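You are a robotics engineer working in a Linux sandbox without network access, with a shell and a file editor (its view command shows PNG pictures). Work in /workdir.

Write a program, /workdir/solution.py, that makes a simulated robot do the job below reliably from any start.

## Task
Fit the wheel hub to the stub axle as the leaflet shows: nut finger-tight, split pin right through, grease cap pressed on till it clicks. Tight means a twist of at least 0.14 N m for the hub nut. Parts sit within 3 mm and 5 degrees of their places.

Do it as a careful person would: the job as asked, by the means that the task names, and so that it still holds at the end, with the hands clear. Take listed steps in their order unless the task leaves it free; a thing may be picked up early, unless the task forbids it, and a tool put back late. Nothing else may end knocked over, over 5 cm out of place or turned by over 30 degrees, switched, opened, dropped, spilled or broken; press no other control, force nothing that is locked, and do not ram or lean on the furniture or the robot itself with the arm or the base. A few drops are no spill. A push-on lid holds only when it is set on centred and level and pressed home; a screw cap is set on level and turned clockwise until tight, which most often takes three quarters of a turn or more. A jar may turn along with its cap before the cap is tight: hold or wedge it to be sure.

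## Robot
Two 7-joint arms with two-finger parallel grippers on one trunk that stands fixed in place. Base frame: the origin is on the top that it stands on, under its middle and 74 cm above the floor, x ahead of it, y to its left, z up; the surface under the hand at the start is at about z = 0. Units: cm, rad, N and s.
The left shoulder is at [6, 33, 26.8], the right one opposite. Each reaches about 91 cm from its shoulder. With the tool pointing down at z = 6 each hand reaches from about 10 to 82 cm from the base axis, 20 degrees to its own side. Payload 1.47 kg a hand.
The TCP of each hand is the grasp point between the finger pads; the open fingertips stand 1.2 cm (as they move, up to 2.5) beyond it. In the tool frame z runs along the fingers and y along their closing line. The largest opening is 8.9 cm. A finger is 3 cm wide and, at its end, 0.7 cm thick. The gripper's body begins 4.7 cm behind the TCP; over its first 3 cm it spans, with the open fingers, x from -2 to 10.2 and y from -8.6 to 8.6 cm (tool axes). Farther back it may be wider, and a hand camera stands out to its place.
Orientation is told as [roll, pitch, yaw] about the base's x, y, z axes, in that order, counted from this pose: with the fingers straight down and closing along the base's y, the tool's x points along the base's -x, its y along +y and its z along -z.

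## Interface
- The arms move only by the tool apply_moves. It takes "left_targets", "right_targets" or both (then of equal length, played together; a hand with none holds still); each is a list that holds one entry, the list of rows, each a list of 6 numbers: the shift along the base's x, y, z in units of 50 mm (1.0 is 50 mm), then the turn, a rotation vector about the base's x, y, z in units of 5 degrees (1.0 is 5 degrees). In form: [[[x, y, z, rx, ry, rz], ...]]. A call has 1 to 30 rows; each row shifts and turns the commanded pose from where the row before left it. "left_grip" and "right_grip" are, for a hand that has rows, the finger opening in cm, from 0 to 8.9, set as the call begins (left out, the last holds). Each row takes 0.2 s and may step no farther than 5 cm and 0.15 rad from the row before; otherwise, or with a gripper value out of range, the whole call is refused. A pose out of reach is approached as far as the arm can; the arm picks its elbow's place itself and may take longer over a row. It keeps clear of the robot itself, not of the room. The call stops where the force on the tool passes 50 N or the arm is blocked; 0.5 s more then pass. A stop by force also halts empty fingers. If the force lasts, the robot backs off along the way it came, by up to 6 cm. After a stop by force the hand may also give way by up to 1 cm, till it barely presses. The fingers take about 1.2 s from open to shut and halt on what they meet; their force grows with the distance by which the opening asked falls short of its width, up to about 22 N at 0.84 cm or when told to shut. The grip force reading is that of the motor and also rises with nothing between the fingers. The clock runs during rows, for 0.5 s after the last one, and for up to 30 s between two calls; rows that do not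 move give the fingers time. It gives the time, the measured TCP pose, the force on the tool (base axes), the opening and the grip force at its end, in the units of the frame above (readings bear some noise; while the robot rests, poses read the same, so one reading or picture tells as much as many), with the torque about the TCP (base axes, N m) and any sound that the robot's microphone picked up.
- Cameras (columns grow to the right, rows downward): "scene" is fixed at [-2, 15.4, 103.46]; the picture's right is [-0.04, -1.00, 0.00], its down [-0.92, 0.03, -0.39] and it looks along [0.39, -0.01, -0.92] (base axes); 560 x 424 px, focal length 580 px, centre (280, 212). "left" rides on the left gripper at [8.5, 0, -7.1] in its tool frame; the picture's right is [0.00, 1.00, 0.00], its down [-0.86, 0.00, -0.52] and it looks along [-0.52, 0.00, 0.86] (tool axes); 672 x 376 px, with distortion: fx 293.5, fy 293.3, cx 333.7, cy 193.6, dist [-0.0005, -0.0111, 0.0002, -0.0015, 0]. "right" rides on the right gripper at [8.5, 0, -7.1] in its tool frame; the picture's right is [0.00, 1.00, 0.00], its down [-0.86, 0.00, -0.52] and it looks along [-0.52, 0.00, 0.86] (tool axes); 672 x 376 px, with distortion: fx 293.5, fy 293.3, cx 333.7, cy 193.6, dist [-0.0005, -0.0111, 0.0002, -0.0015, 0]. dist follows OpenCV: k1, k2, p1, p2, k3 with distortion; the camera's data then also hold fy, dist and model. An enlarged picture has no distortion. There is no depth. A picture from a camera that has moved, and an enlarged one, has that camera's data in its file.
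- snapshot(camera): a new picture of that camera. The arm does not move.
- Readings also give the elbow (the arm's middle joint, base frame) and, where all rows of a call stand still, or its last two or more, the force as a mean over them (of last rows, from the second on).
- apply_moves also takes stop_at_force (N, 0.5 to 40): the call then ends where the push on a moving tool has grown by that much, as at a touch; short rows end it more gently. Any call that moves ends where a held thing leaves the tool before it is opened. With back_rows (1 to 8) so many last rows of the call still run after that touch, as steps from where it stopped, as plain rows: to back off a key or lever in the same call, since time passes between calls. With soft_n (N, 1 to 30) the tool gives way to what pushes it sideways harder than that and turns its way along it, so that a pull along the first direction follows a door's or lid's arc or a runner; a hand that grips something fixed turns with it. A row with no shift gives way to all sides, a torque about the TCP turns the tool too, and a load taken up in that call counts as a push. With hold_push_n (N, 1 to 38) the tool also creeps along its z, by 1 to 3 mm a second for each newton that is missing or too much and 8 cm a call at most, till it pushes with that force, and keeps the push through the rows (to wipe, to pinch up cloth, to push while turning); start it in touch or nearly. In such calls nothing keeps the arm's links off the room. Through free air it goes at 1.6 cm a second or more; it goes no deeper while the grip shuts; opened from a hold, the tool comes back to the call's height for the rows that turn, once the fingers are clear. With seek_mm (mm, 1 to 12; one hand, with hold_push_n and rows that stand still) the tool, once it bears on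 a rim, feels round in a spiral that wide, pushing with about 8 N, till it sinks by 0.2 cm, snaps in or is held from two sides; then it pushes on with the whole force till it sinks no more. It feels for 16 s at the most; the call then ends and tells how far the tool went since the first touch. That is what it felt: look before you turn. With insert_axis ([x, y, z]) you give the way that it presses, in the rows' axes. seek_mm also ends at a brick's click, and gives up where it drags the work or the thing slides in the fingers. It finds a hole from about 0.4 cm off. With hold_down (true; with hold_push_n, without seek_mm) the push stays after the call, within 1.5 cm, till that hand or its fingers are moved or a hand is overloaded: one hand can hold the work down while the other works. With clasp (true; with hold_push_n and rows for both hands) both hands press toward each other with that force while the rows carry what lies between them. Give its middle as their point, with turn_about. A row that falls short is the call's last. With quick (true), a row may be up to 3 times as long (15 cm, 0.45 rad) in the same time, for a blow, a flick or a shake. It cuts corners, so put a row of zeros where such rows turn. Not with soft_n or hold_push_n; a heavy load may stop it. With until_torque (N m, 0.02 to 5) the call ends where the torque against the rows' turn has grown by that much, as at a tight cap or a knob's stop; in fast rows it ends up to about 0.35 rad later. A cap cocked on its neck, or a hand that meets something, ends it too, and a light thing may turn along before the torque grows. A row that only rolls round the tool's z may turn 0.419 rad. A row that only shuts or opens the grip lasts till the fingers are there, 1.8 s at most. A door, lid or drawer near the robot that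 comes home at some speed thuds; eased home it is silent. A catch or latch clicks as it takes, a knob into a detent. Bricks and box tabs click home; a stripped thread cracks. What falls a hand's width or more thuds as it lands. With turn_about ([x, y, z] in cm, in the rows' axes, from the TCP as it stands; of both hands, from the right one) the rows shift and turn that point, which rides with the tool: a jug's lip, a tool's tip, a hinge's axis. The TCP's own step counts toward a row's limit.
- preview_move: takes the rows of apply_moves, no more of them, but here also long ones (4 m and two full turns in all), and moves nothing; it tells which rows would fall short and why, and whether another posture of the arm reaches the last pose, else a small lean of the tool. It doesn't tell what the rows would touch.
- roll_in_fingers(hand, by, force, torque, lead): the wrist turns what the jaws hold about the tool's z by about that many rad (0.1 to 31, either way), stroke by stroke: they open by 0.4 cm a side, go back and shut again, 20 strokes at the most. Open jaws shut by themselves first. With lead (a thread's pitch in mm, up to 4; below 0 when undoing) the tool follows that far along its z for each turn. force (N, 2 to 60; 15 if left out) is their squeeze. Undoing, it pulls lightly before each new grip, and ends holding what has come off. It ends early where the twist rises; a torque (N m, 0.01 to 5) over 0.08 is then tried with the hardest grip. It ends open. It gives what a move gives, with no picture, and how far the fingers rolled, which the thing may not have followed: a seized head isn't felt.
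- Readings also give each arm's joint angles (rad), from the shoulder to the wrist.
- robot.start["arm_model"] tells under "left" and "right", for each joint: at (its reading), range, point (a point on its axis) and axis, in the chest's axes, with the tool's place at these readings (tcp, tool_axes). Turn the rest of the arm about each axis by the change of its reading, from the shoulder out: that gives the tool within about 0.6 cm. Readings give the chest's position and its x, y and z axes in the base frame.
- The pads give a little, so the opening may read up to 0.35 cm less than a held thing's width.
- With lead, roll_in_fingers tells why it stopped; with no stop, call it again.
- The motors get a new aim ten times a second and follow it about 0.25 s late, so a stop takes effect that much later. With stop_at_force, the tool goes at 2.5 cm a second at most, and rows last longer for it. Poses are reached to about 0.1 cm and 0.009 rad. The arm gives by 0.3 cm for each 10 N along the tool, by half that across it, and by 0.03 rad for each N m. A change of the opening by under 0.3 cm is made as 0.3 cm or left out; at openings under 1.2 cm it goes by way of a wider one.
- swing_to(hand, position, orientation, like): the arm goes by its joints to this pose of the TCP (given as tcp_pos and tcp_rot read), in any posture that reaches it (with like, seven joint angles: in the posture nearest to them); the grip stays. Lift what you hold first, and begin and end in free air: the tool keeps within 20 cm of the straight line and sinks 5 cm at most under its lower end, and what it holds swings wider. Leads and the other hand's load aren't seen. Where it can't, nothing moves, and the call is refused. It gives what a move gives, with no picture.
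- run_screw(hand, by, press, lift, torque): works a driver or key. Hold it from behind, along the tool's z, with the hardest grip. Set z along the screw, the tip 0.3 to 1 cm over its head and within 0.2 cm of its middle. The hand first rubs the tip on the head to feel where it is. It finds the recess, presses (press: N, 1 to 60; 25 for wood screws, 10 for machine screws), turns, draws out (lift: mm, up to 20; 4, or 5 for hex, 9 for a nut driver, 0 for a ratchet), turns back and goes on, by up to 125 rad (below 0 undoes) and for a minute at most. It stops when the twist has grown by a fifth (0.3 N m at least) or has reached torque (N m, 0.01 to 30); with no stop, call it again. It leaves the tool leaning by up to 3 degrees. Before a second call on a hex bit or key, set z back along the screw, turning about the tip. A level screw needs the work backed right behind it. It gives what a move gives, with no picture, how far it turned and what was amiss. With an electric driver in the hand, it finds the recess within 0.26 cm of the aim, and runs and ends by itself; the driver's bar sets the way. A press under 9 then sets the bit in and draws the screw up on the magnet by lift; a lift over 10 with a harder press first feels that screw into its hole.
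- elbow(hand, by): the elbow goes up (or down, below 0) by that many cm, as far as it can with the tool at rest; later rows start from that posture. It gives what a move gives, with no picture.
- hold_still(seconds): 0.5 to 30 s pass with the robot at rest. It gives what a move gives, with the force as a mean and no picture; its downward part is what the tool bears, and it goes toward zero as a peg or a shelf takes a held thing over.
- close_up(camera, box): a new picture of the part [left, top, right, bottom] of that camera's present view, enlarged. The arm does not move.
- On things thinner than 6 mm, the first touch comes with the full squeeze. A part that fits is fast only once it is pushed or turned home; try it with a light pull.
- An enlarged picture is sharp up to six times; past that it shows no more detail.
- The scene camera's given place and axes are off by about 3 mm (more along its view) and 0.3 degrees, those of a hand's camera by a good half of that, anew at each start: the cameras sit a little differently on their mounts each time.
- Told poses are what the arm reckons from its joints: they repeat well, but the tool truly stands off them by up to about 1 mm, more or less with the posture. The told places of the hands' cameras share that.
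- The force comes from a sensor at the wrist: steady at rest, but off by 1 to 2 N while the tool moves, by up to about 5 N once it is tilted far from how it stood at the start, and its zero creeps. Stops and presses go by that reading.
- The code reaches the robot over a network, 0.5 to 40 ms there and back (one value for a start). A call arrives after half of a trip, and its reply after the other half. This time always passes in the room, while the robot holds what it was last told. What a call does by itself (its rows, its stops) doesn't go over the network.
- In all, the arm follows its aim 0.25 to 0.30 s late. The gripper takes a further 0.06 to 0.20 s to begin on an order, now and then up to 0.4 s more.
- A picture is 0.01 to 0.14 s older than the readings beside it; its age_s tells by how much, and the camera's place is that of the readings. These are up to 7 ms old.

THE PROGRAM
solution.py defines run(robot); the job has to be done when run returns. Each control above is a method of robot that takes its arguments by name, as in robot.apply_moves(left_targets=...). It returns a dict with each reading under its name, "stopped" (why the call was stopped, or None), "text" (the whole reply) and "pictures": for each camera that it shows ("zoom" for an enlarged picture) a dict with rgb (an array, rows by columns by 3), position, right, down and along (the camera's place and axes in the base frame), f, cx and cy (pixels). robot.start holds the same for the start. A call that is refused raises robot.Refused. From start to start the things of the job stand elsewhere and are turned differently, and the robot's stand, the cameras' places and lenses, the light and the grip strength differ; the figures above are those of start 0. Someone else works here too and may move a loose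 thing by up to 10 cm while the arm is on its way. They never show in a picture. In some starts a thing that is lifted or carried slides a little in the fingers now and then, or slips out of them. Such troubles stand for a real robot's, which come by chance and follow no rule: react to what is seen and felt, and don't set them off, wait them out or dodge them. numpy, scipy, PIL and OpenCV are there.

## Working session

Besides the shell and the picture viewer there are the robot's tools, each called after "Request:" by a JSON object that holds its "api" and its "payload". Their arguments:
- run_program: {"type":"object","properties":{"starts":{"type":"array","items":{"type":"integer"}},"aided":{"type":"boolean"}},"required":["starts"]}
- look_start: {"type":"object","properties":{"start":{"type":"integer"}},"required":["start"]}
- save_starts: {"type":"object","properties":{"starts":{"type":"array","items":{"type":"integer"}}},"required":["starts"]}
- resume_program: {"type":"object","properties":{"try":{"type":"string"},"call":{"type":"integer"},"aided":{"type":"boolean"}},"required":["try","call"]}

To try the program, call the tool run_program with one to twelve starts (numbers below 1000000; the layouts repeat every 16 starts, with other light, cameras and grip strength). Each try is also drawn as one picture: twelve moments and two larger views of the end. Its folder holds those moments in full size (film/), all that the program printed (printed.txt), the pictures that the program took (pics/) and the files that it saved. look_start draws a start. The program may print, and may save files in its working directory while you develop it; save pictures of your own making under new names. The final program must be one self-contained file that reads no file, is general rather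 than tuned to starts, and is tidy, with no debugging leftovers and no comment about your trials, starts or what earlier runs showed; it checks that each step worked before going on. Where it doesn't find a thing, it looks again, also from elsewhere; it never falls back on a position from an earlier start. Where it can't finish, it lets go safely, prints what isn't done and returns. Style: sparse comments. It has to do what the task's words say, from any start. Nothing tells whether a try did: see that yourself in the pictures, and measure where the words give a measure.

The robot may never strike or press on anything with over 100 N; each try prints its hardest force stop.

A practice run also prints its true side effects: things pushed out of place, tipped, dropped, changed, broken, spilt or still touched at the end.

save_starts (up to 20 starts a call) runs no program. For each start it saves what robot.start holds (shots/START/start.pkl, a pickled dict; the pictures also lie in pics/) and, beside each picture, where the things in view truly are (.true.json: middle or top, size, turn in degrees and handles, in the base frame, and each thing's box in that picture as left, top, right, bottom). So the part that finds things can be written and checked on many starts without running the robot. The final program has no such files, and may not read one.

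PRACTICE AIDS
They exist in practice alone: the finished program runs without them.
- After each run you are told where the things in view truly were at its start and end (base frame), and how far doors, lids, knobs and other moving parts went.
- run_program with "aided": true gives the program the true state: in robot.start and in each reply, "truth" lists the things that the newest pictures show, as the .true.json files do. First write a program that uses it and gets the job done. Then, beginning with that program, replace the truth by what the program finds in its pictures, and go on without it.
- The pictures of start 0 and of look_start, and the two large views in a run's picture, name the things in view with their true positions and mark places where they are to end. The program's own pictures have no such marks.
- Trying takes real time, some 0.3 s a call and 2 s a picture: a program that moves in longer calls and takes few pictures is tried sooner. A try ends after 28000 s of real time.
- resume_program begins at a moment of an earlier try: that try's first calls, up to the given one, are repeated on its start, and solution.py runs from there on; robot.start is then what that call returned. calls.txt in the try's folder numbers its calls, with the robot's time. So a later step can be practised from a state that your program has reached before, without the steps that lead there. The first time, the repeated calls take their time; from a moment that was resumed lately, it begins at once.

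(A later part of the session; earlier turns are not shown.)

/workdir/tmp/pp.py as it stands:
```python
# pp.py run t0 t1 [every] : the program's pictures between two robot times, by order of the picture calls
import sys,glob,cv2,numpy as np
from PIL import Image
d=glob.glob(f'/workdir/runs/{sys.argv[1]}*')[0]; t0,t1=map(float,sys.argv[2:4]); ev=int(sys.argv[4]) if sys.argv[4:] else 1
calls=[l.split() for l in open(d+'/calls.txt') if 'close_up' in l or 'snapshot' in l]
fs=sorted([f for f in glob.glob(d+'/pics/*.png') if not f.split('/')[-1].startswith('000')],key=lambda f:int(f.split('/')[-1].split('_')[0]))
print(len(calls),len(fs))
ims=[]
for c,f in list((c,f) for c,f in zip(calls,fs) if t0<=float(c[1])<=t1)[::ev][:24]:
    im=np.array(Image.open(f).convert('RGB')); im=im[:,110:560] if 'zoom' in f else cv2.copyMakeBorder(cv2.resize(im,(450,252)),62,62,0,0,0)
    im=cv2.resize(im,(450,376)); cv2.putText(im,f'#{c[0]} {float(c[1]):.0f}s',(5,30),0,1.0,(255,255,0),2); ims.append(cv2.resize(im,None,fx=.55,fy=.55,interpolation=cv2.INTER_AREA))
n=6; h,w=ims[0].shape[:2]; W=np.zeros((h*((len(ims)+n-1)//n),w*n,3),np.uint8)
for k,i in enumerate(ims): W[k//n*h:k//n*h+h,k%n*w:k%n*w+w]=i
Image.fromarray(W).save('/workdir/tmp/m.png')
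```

View /workdir/tmp/m.png

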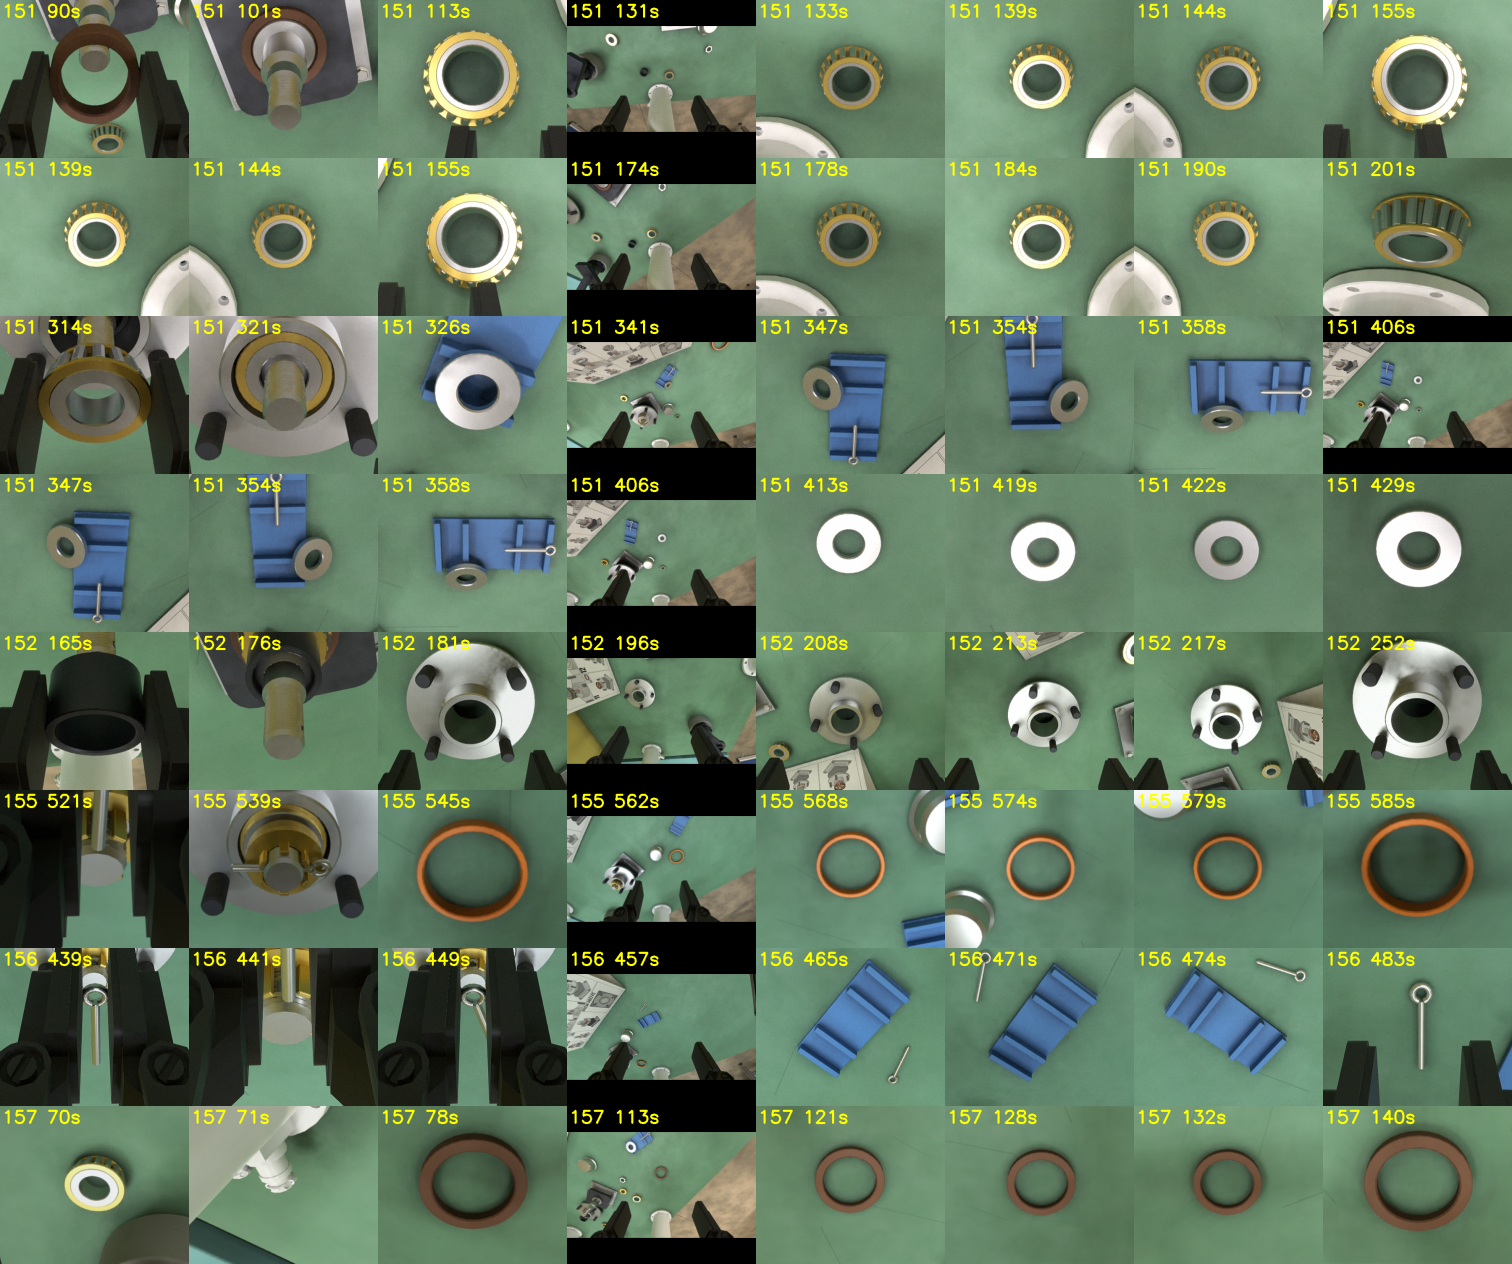

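Request:
{"api": "run_program", "payload": {"starts": [161,162,163,164,165,166,167,174,177,178,179,180], "aided": false}}

```text
start 161: the program ran to its end; ended at 653 s after 432 calls; force stops 0; side effects: none; picture: runs/074_start161/film.png
truly, at the start (base frame, cm): large taper bearing middle [25.4, 5.6, 0.8], turned 139.0 degrees; black bearing spacer middle [26.6, -24.0, 1.1], turned -148.0 degrees; wheel hub middle [28.7, -8.5, 2.7], turned -29.0 degrees; small taper bearing middle [19.6, -29.3, 0.7], turned 65.0 degrees; thrust washer middle [55.1, -36.1, 1.5], turned -13.0 degrees; slotted nut lock middle [45.3, -50.9, 0.9], turned 125.0 degrees; split pin middle [61.2, -37.5, 1.5], turned -13.0 degrees; orange centring ring middle [39.3, -38.3, 0.5], turned -68.0 degrees; hub nut middle [35.3, -49.0, 0.5], turned 42.0 degrees; grease cap middle [42.5, -13.0, 1.9], turned -44.0 degrees; leaflet middle [56.7, -4.3, 13.3], turned -43.0 degrees; ribbed parts rest middle [58.3, -36.8, 0.7], turned -13.0 degrees
truly, at the end (base frame, cm): brown grease seal middle [33.2, -19.1, 4.6], turned -35.0 degrees; large taper bearing middle [33.3, -19.1, 5.8], turned -139.0 degrees; black bearing spacer middle [33.3, -19.1, 7.6], turned 17.0 degrees; wheel hub middle [33.3, -19.1, 7.8], turned 43.0 degrees; small taper bearing middle [33.3, -19.1, 9.5], turned 122.0 degrees; thrust washer middle [33.2, -19.1, 10.4], turned 37.0 degrees; slotted nut lock middle [33.2, -19.1, 11.9], turned -165.0 degrees; orange centring ring middle [33.3, -19.1, 8.6], turned -17.0 degrees; hub nut middle [33.2, -19.1, 11.2], turned 105.0 degrees; grease cap middle [33.3, -19.1, 11.6], turned 11.0 degrees

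start 162: the program ran to its end; ended at 630 s after 397 calls; force stops 0; side effects: none; picture: runs/074_start162/film.png
truly, at the start (base frame, cm): brown grease seal middle [28.4, 16.0, 0.4], turned 12.0 degrees; large taper bearing middle [17.5, -20.6, 0.8], turned -170.0 degrees; black bearing spacer middle [21.1, -13.2, 1.1], turned -130.0 degrees; wheel hub middle [42.2, -8.3, 2.7], turned 63.0 degrees; small taper bearing middle [24.1, 6.3, 0.7], turned -98.0 degrees; thrust washer middle [31.2, -54.2, 1.5], turned -120.0 degrees; slotted nut lock middle [42.2, -44.5, 0.9], turned 127.0 degrees; split pin middle [28.1, -59.5, 1.5], turned -120.0 degrees; orange centring ring middle [45.5, -52.2, 0.5], turned -73.0 degrees; hub nut middle [21.3, -29.2, 0.5], turned 98.0 degrees; grease cap middle [34.0, -44.3, 1.9], turned 136.0 degrees; ribbed parts rest middle [29.5, -57.0, 0.7], turned -120.0 degrees; leaflet middle [62.6, -29.1, 13.3], turned -94.0 degrees
truly, at the end (base frame, cm): brown grease seal middle [35.0, -27.0, 4.6], turned -37.0 degrees; large taper bearing middle [35.0, -27.0, 5.8], turned 78.0 degrees; black bearing spacer middle [35.0, -27.0, 7.6], turned -166.0 degrees; wheel hub middle [35.0, -27.0, 7.8], turned 92.0 degrees; small taper bearing middle [35.0, -27.0, 9.5], turned -161.0 degrees; thrust washer middle [34.9, -27.0, 10.4], turned -26.0 degrees; slotted nut lock middle [35.0, -27.0, 11.9], turned -150.0 degrees; split pin middle [34.9, -26.9, 12.2], turned -89.0 degrees; orange centring ring middle [35.0, -27.0, 8.6], turned -43.0 degrees; hub nut middle [35.0, -27.0, 11.2], turned 60.0 degrees; grease cap middle [35.0, -27.0, 11.6], turned 156.0 degrees

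start 163: the program ran to its end; ended at 712 s after 444 calls; force stops 0; side effects: none; picture: runs/074_start163/film.png
truly, at the start (base frame, cm): brown grease seal middle [14.5, 24.8, 0.4], turned -71.0 degrees; large taper bearing middle [37.4, 47.8, 0.8], turned 4.0 degrees; black bearing spacer middle [30.0, 44.7, 1.1], turned 105.0 degrees; wheel hub middle [29.5, 33.2, 2.7], turned -29.0 degrees; thrust washer middle [22.0, 3.4, 1.5], turned -118.0 degrees; slotted nut lock middle [11.5, -4.0, 0.9], turned -28.0 degrees; orange centring ring middle [25.1, -12.9, 0.5], turned 69.0 degrees; hub nut middle [4.7, 17.2, 0.5], turned -38.0 degrees; grease cap middle [20.3, 13.5, 1.9], turned -40.0 degrees; leaflet middle [52.9, 17.7, 13.3], turned -100.0 degrees; ribbed parts rest middle [20.4, 0.5, 0.7], turned -118.0 degrees
truly, at the end (base frame, cm): brown grease seal middle [25.0, 23.0, 4.6], turned -145.0 degrees; large taper bearing middle [25.0, 23.0, 5.8], turned 28.0 degrees; black bearing spacer middle [25.0, 23.0, 7.6], turned 31.0 degrees; wheel hub middle [25.0, 23.0, 7.8], turned -92.0 degrees; small taper bearing middle [25.0, 23.0, 9.5], turned -81.0 degrees; orange centring ring middle [25.0, 23.0, 8.6], turned 133.0 degrees; hub nut middle [25.0, 23.0, 11.2], turned 0.0 degrees; grease cap middle [25.0, 23.0, 11.6], turned 45.0 degrees

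start 164: the program ran to its end; ended at 925 s after 551 calls; force stops 0; side effects: none; picture: runs/074_start164/film.png
truly, at the start (base frame, cm): brown grease seal middle [21.5, -21.1, 0.4], turned -90.0 degrees; large taper bearing middle [18.7, -1.3, 0.8], turned -144.0 degrees; black bearing spacer middle [17.5, -10.9, 1.1], turned -33.0 degrees; wheel hub middle [33.2, -4.7, 2.7], turned 96.0 degrees; small taper bearing middle [14.2, 13.0, 0.7], turned 156.0 degrees; thrust washer middle [58.4, -31.8, 1.5], turned -52.0 degrees; slotted nut lock middle [42.3, -43.3, 0.9], turned 137.0 degrees; split pin middle [62.2, -36.7, 1.5], turned -52.0 degrees; orange centring ring middle [74.3, -28.6, 0.5], turned 37.0 degrees; hub nut middle [42.0, -36.3, 0.5], turned -85.0 degrees; grease cap middle [33.7, -28.4, 1.9], turned -53.0 degrees; leaflet middle [58.0, 4.6, 13.3], turned -50.0 degrees
truly, at the end (base frame, cm): brown grease seal middle [36.8, -15.6, 4.6], turned -9.0 degrees; large taper bearing middle [36.8, -15.6, 5.8], turned 153.0 degrees; black bearing spacer middle [36.8, -15.6, 7.6], turned -65.0 degrees; wheel hub middle [36.8, -15.6, 7.8], turned 137.0 degrees; small taper bearing middle [36.8, -15.6, 9.5], turned 145.0 degrees; thrust washer middle [36.7, -15.6, 10.4], turned 18.0 degrees; slotted nut lock middle [36.8, -15.5, 11.9], turned 74.0 degrees; orange centring ring middle [36.8, -15.6, 8.6], turned 110.0 degrees; hub nut middle [36.8, -15.6, 11.2], turned -15.0 degrees; grease cap middle [36.8, -15.6, 11.6], turned -32.0 degrees

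start 165: the program ran to its end; ended at 597 s after 406 calls; force stops 0; side effects: none; picture: runs/074_start165/film.png
truly, at the start (base frame, cm): brown grease seal middle [26.1, 48.0, 0.4], turned 19.0 degrees; large taper bearing middle [44.4, 38.7, 0.8], turned 136.0 degrees; black bearing spacer middle [26.3, 36.0, 1.1], turned -104.0 degrees; wheel hub middle [49.8, 24.4, 2.7], turned 132.0 degrees; small taper bearing middle [60.0, 33.7, 0.7], turned 122.0 degrees; thrust washer middle [13.9, 8.5, 1.5], turned -114.0 degrees; slotted nut lock middle [12.4, 16.3, 0.9], turned 165.0 degrees; orange centring ring middle [40.1, 8.9, 0.5], turned 174.0 degrees; hub nut middle [37.2, 27.0, 0.5], turned -26.0 degrees; grease cap middle [24.3, 13.6, 1.9], turned -123.0 degrees; leaflet middle [54.7, -0.2, 13.3], turned -132.0 degrees
truly, at the end (base frame, cm): brown grease seal middle [33.9, 19.8, 4.6], turned -82.0 degrees; large taper bearing middle [34.0, 19.8, 5.8], turned 136.0 degrees; black bearing spacer middle [34.0, 19.8, 7.6], turned -144.0 degrees; wheel hub middle [34.0, 19.8, 7.8], turned 137.0 degrees; slotted nut lock middle [34.0, 19.8, 11.9], turned -135.0 degrees; orange centring ring middle [34.0, 19.8, 8.6], turned -131.0 degrees; hub nut middle [33.9, 19.8, 11.2], turned -106.0 degrees; grease cap middle [34.0, 19.8, 11.6], turned -4.0 degrees

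start 166: the program ran to its end; ended at 679 s after 461 calls; force stops 0; side effects: none; picture: runs/074_start166/film.png
truly, at the start (base frame, cm): brown grease seal middle [17.1, -1.2, 0.4], turned 71.0 degrees; large taper bearing middle [44.1, -20.9, 0.8], turned -22.0 degrees; black bearing spacer middle [25.9, -20.8, 1.1], turned 67.0 degrees; wheel hub middle [30.1, -6.7, 2.7], turned -142.0 degrees; small taper bearing middle [37.8, 0.9, 0.7], turned 130.0 degrees; thrust washer middle [64.8, -20.6, 1.5], turned -39.0 degrees; slotted nut lock middle [35.4, -38.2, 0.9], turned 5.0 degrees; split pin middle [69.6, -24.6, 1.5], turned -39.0 degrees; orange centring ring middle [58.0, -26.3, 0.5], turned -162.0 degrees; hub nut middle [36.7, -25.7, 0.5], turned -160.0 degrees; grease cap middle [48.8, -13.5, 1.9], turned -60.0 degrees; leaflet middle [54.7, 10.0, 13.3], turned -50.0 degrees; ribbed parts rest middle [67.4, -22.7, 0.7], turned -39.0 degrees
truly, at the end (base frame, cm): brown grease seal middle [36.7, -15.5, 4.6], turned 23.0 degrees; large taper bearing middle [36.8, -15.6, 5.8], turned 171.0 degrees; black bearing spacer middle [36.8, -15.6, 7.6], turned 38.0 degrees; wheel hub middle [36.8, -15.6, 7.8], turned 133.0 degrees; small taper bearing middle [36.8, -15.6, 9.5], turned 89.0 degrees; thrust washer middle [36.8, -15.6, 10.4], turned 19.0 degrees; slotted nut lock middle [36.8, -15.6, 11.9], turned 15.0 degrees; orange centring ring middle [36.8, -15.6, 8.6], turned -160.0 degrees; hub nut middle [36.8, -15.6, 11.2], turned -15.0 degrees; grease cap middle [36.8, -15.6, 11.6], turned -69.0 degrees

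start 167: the program ran to its end; ended at 789 s after 486 calls; force stops 0; side effects: none; picture: runs/074_start167/film.png
truly, at the start (base frame, cm): brown grease seal middle [26.7, -18.1, 0.4], turned 151.0 degrees; black bearing spacer middle [11.5, -19.3, 1.1], turned -115.0 degrees; wheel hub middle [27.9, 3.3, 2.7], turned 34.0 degrees; small taper bearing middle [14.9, -3.3, 0.7], turned 116.0 degrees; thrust washer middle [50.9, -18.5, 1.5], turned -17.0 degrees; slotted nut lock middle [38.1, -4.1, 0.9], turned 54.0 degrees; split pin middle [56.9, -20.2, 1.5], turned -17.0 degrees; orange centring ring middle [72.2, -32.8, 0.5], turned 132.0 degrees; hub nut middle [35.2, -33.4, 0.5], turned 145.0 degrees; grease cap middle [39.2, -26.3, 1.9], turned 57.0 degrees; leaflet middle [62.0, -1.6, 13.3], turned -52.0 degrees; ribbed parts rest middle [54.1, -19.4, 0.7], turned -17.0 degrees
truly, at the end (base frame, cm): brown grease seal middle [36.8, -15.5, 4.6], turned 129.0 degrees; large taper bearing middle [36.7, -15.6, 5.8], turned -124.0 degrees; wheel hub middle [36.8, -15.5, 7.8], turned 43.0 degrees; small taper bearing middle [36.8, -15.6, 9.5], turned 84.0 degrees; thrust washer middle [36.7, -15.6, 10.4], turned 81.0 degrees; slotted nut lock middle [36.8, -15.6, 11.9], turned 15.0 degrees; split pin middle [36.7, -15.4, 12.2], turned -46.0 degrees; orange centring ring middle [36.8, -15.5, 8.6], turned -174.0 degrees; hub nut middle [36.8, -15.6, 11.2], turned 165.0 degrees; grease cap middle [36.8, -15.5, 11.6], turned 147.0 degrees

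start 174: the program ran to its end; ended at 618 s after 415 calls; force stops 0; side effects: none; picture: runs/074_start174/film.png
truly, at the start (base frame, cm): brown grease seal middle [21.5, 26.3, 0.4], turned -40.0 degrees; large taper bearing middle [67.8, 35.9, 0.8], turned 151.0 degrees; black bearing spacer middle [45.2, 34.3, 1.1], turned -121.0 degrees; wheel hub middle [53.0, 27.3, 2.7], turned 133.0 degrees; small taper bearing middle [25.9, 46.1, 0.7], turned 32.0 degrees; thrust washer middle [20.2, 12.2, 1.5], turned -139.0 degrees; slotted nut lock middle [39.4, 14.4, 0.9], turned -54.0 degrees; orange centring ring middle [19.5, -19.7, 0.5], turned 62.0 degrees; hub nut middle [10.4, 12.7, 0.5], turned 129.0 degrees; grease cap middle [32.8, 8.3, 1.9], turned -87.0 degrees; leaflet middle [55.0, 3.1, 13.3], turned -133.0 degrees; ribbed parts rest middle [17.7, 10.0, 0.7], turned -139.0 degrees
truly, at the end (base frame, cm): brown grease seal middle [34.0, 19.8, 4.6], turned -92.0 degrees; black bearing spacer middle [33.9, 19.8, 7.6], turned -131.0 degrees; wheel hub middle [34.0, 19.8, 7.8], turned 46.0 degrees; small taper bearing middle [33.9, 19.8, 9.5], turned -49.0 degrees; slotted nut lock middle [33.9, 19.8, 11.9], turned -15.0 degrees; orange centring ring middle [33.9, 19.8, 8.6], turned -21.0 degrees; hub nut middle [33.9, 19.8, 11.2], turned -165.0 degrees; grease cap middle [34.0, 19.8, 11.6], turned -51.0 degrees

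start 177: the program ran to its end; ended at 649 s after 423 calls; force stops 0; side effects: none; picture: runs/074_start177/film.png
truly, at the start (base frame, cm): brown grease seal middle [10.9, -18.9, 0.4], turned 91.0 degrees; large taper bearing middle [25.4, 5.6, 0.8], turned 139.0 degrees; black bearing spacer middle [26.6, -24.0, 1.1], turned -148.0 degrees; wheel hub middle [28.7, -8.5, 2.7], turned -29.0 degrees; small taper bearing middle [19.6, -29.3, 0.7], turned 65.0 degrees; thrust washer middle [55.1, -36.1, 1.5], turned -13.0 degrees; slotted nut lock middle [45.3, -50.9, 0.9], turned 125.0 degrees; split pin middle [61.2, -37.5, 1.5], turned -13.0 degrees; orange centring ring middle [39.3, -38.3, 0.5], turned -68.0 degrees; hub nut middle [35.3, -49.0, 0.5], turned 42.0 degrees; grease cap middle [42.5, -13.0, 1.9], turned -44.0 degrees; leaflet middle [56.7, -4.3, 13.3], turned -43.0 degrees; ribbed parts rest middle [58.3, -36.8, 0.7], turned -13.0 degrees
truly, at the end (base frame, cm): brown grease seal middle [33.2, -19.1, 4.6], turned -35.0 degrees; large taper bearing middle [33.2, -19.1, 5.8], turned -141.0 degrees; black bearing spacer middle [33.2, -19.1, 7.6], turned 16.0 degrees; wheel hub middle [33.2, -19.2, 7.8], turned 47.0 degrees; small taper bearing middle [33.2, -19.1, 9.5], turned 120.0 degrees; thrust washer middle [33.2, -19.1, 10.4], turned 36.0 degrees; slotted nut lock middle [33.3, -19.1, 11.9], turned -165.0 degrees; split pin middle [33.2, -19.1, 12.2], turned -45.0 degrees; orange centring ring middle [33.2, -19.2, 8.6], turned -13.0 degrees; hub nut middle [33.2, -19.1, 11.2], turned 105.0 degrees; grease cap middle [33.2, -19.2, 11.6], turned 10.0 degrees

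start 178: the program ran to its end; ended at 796 s after 497 calls; force stops 0; side effects: none; picture: runs/074_start178/film.png
truly, at the start (base frame, cm): brown grease seal middle [28.4, 16.0, 0.4], turned 12.0 degrees; large taper bearing middle [17.5, -20.6, 0.8], turned -170.0 degrees; black bearing spacer middle [21.1, -13.2, 1.1], turned -130.0 degrees; wheel hub middle [42.2, -8.3, 2.7], turned 63.0 degrees; small taper bearing middle [24.1, 6.3, 0.7], turned -98.0 degrees; thrust washer middle [31.2, -54.2, 1.5], turned -120.0 degrees; slotted nut lock middle [42.2, -44.5, 0.9], turned 127.0 degrees; split pin middle [28.1, -59.5, 1.5], turned -120.0 degrees; orange centring ring middle [45.5, -52.2, 0.5], turned -73.0 degrees; hub nut middle [21.3, -29.2, 0.5], turned 98.0 degrees; grease cap middle [34.0, -44.3, 1.9], turned 136.0 degrees; ribbed parts rest middle [29.5, -57.0, 0.7], turned -120.0 degrees; leaflet middle [62.6, -29.1, 13.3], turned -94.0 degrees
truly, at the end (base frame, cm): brown grease seal middle [35.0, -27.0, 4.6], turned -70.0 degrees; large taper bearing middle [35.0, -27.0, 5.8], turned -126.0 degrees; black bearing spacer middle [35.0, -27.0, 7.6], turned -170.0 degrees; wheel hub middle [34.9, -27.0, 7.8], turned 2.0 degrees; small taper bearing middle [35.0, -27.0, 9.5], turned 174.0 degrees; thrust washer middle [35.0, -27.0, 10.4], turned 8.0 degrees; slotted nut lock middle [35.0, -27.0, 11.9], turned -150.0 degrees; split pin middle [34.9, -26.8, 12.2], turned -89.0 degrees; orange centring ring middle [35.0, -27.0, 8.6], turned -43.0 degrees; hub nut middle [35.0, -27.0, 11.2], turned 60.0 degrees; grease cap middle [34.9, -27.0, 11.6], turned 156.0 degrees

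start 179: the program ran to its end; ended at 783 s after 495 calls; force stops 0; side effects: none; picture: runs/074_start179/film.png
truly, at the start (base frame, cm): brown grease seal middle [14.5, 24.8, 0.4], turned -71.0 degrees; large taper bearing middle [37.4, 47.8, 0.8], turned 4.0 degrees; black bearing spacer middle [30.0, 44.7, 1.1], turned 105.0 degrees; wheel hub middle [29.5, 33.2, 2.7], turned -29.0 degrees; small taper bearing middle [19.7, 61.1, 0.7], turned -19.0 degrees; thrust washer middle [22.0, 3.4, 1.5], turned -118.0 degrees; slotted nut lock middle [11.5, -4.0, 0.9], turned -28.0 degrees; split pin middle [19.0, -2.0, 1.5], turned -118.0 degrees; orange centring ring middle [25.1, -12.9, 0.5], turned 69.0 degrees; hub nut middle [4.7, 17.2, 0.5], turned -38.0 degrees; grease cap middle [20.3, 13.5, 1.9], turned -40.0 degrees; leaflet middle [52.9, 17.7, 13.3], turned -100.0 degrees; ribbed parts rest middle [20.4, 0.5, 0.7], turned -118.0 degrees
truly, at the end (base frame, cm): wheel hub middle [25.0, 22.9, 7.8], turned -92.0 degrees; small taper bearing middle [25.0, 23.0, 9.5], turned -84.0 degrees; thrust washer middle [24.9, 23.0, 10.4], turned 8.0 degrees; slotted nut lock middle [25.0, 23.0, 11.9], turned -30.0 degrees; split pin middle [24.9, 23.2, 12.2], turned -89.0 degrees; orange centring ring middle [25.0, 22.9, 8.6], turned 140.0 degrees; grease cap middle [25.0, 22.9, 11.8], turned 52.0 degrees

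start 180: the program ran to its end; ended at 1952 s after 1142 calls; force stops 0; side effects: wh seal on the floor; picture: runs/074_start180/film.png
truly, at the start (base frame, cm): brown grease seal middle [21.5, -21.1, 0.4], turned -90.0 degrees; large taper bearing middle [18.7, -1.3, 0.8], turned -144.0 degrees; black bearing spacer middle [17.5, -10.9, 1.1], turned -33.0 degrees; wheel hub middle [33.2, -4.7, 2.7], turned 96.0 degrees; small taper bearing middle [14.2, 13.0, 0.7], turned 156.0 degrees; thrust washer middle [58.4, -31.8, 1.5], turned -52.0 degrees; slotted nut lock middle [42.3, -43.3, 0.9], turned 137.0 degrees; split pin middle [62.2, -36.7, 1.5], turned -52.0 degrees; orange centring ring middle [74.3, -28.6, 0.5], turned 37.0 degrees; hub nut middle [42.0, -36.3, 0.5], turned -85.0 degrees; grease cap middle [33.7, -28.4, 1.9], turned -53.0 degrees; leaflet middle [58.0, 4.6, 13.3], turned -50.0 degrees
truly, at the end (base frame, cm): large taper bearing middle [18.7, -1.3, 0.8], turned -144.0 degrees; black bearing spacer middle [17.5, -10.9, 1.1], turned -33.0 degrees; wheel hub middle [33.2, -4.7, 2.7], turned 96.0 degrees; small taper bearing middle [14.2, 13.0, 0.7], turned 156.0 degrees; thrust washer middle [58.4, -31.8, 1.5], turned -52.0 degrees; slotted nut lock middle [42.3, -43.3, 0.9], turned 137.0 degrees; split pin middle [62.2, -36.7, 1.5], turned -52.0 degrees; orange centring ring middle [74.3, -28.6, 0.5], turned 37.0 degrees; hub nut middle [42.0, -36.3, 0.5], turned -85.0 degrees; grease cap middle [33.7, -28.4, 1.9], turned -53.0 degrees
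Stopped: the grease seal was not found. Not fitted: grease seal, large bearing, bearing spacer, wheel hub, small bearing, thrust washer, hub nut, nut lock, split pin, centring ring, grease cap.
```

```bash
cd /workdir && python3 tmp/pp.py 074_start180 60 330; awk '{if($2>65 && $2<220) printf "%s:%s:%s  ", $1,$2,substr($4,1,5)} END{print ""}' runs/074_start180/calls.txt | fold -w 220; echo; tail -50 runs/074_start179/calls.txt | awk '{printf "%s:%s:%s  ", $1,$2,substr($4,1,5)} END{print ""}' | fold -w 220; echo; tail -40 runs/074_start163/calls.txt | awk '{printf "%s:%s:%s  ", $1,$2,substr($4,1,5)} END{print ""}' | fold -w 220
```

```text
326 326
47:65.4:apply  48:66.7:swing  49:66.7:snaps  50:66.9:close  51:67.9:close  52:71.8:apply  53:72.8:swing  54:72.8:snaps  55:73.0:close  56:80.3:apply  57:81.6:swing  58:83.7:apply  59:83.8:close  60:84.6:apply  61:87.3:ap
ply  62:88.1:apply  63:91.5:apply  64:92.2:apply  65:93.6:apply  66:94.3:apply  67:95.9:apply  68:97.9:apply  69:101.2:apply  70:102.9:apply  71:106.5:apply  72:106.6:close  73:113.1:apply  74:114.2:swing  75:114.2:close
  76:118.7:apply  77:121.4:apply  78:121.4:snaps  79:123.4:apply  80:124.5:apply  81:125.3:apply  82:125.3:close  83:129.8:apply  84:130.5:apply  85:131.2:apply  86:131.3:close  87:133.3:apply  88:134.0:apply  89:134.0:c
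lose  90:140.8:apply  91:141.8:apply  92:142.6:apply  93:143.3:apply  94:143.3:close  95:149.0:apply  96:149.0:close  97:152.2:apply  98:152.9:apply  99:153.0:close  100:157.6:apply  101:158.6:swing  102:158.6:close  103
:164.2:apply  104:165.4:swing  105:165.4:close  106:168.6:apply  107:168.7:close  108:173.0:apply  109:174.1:swing  110:174.2:close  111:179.8:apply  112:181.2:swing  113:181.2:close  114:184.4:apply  115:185.4:swing  11
6:185.5:close  117:189.8:apply  118:190.8:swing  119:190.9:close  120:196.5:apply  121:197.6:swing  122:197.6:close  123:200.8:apply  124:201.5:apply  125:202.3:apply  126:202.3:close  127:206.8:apply  128:207.8:swing  1
29:207.8:close  130:213.4:apply  131:214.7:swing  132:214.8:close  133:218.0:apply  134:218.0:close  

446:701.1:apply  447:702.2:swing  448:702.2:close  449:705.6:apply  450:706.8:swing  451:706.8:close  452:708.3:apply  453:709.6:apply  454:710.4:apply  455:710.4:snaps  456:714.6:apply  457:716.2:swing  458:717.4:apply 
 459:717.4:close  460:723.0:apply  461:724.7:swing  462:724.7:close  463:727.9:apply  464:729.0:swing  465:729.0:close  466:742.9:apply  467:744.0:swing  468:745.1:apply  469:745.2:close  470:746.0:apply  471:748.8:apply
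  472:749.5:apply  473:751.5:apply  474:753.2:apply  475:754.8:apply  476:756.2:apply  477:759.3:apply  478:760.1:apply  479:760.1:close  480:761.2:apply  481:761.2:close  482:762.1:apply  483:762.9:apply  484:766.6:appl
y  485:767.8:apply  486:769.0:apply  487:769.0:close  488:770.0:apply  489:771.8:apply  490:772.5:apply  491:775.1:apply  492:776.1:apply  493:779.5:apply  494:781.4:apply  495:783.0:swing  

405:654.7:apply  406:655.7:apply  407:656.5:apply  408:656.6:close  409:657.5:apply  410:658.3:apply  411:659.1:apply  412:662.1:apply  413:663.2:apply  414:664.8:apply  415:664.8:close  416:670.6:apply  417:671.7:swing 
 418:672.9:apply  419:673.8:apply  420:673.8:close  421:674.6:apply  422:677.5:apply  423:679.5:apply  424:681.5:apply  425:683.1:apply  426:684.5:apply  427:687.5:apply  428:688.3:apply  429:689.1:apply  430:689.2:close
  431:690.1:apply  432:690.9:apply  433:694.7:apply  434:695.9:apply  435:697.3:apply  436:697.3:close  437:698.3:apply  438:700.0:apply  439:700.8:apply  440:703.4:apply  441:704.6:apply  442:708.0:apply  443:710.2:appl
y  444:711.7:swing  
```

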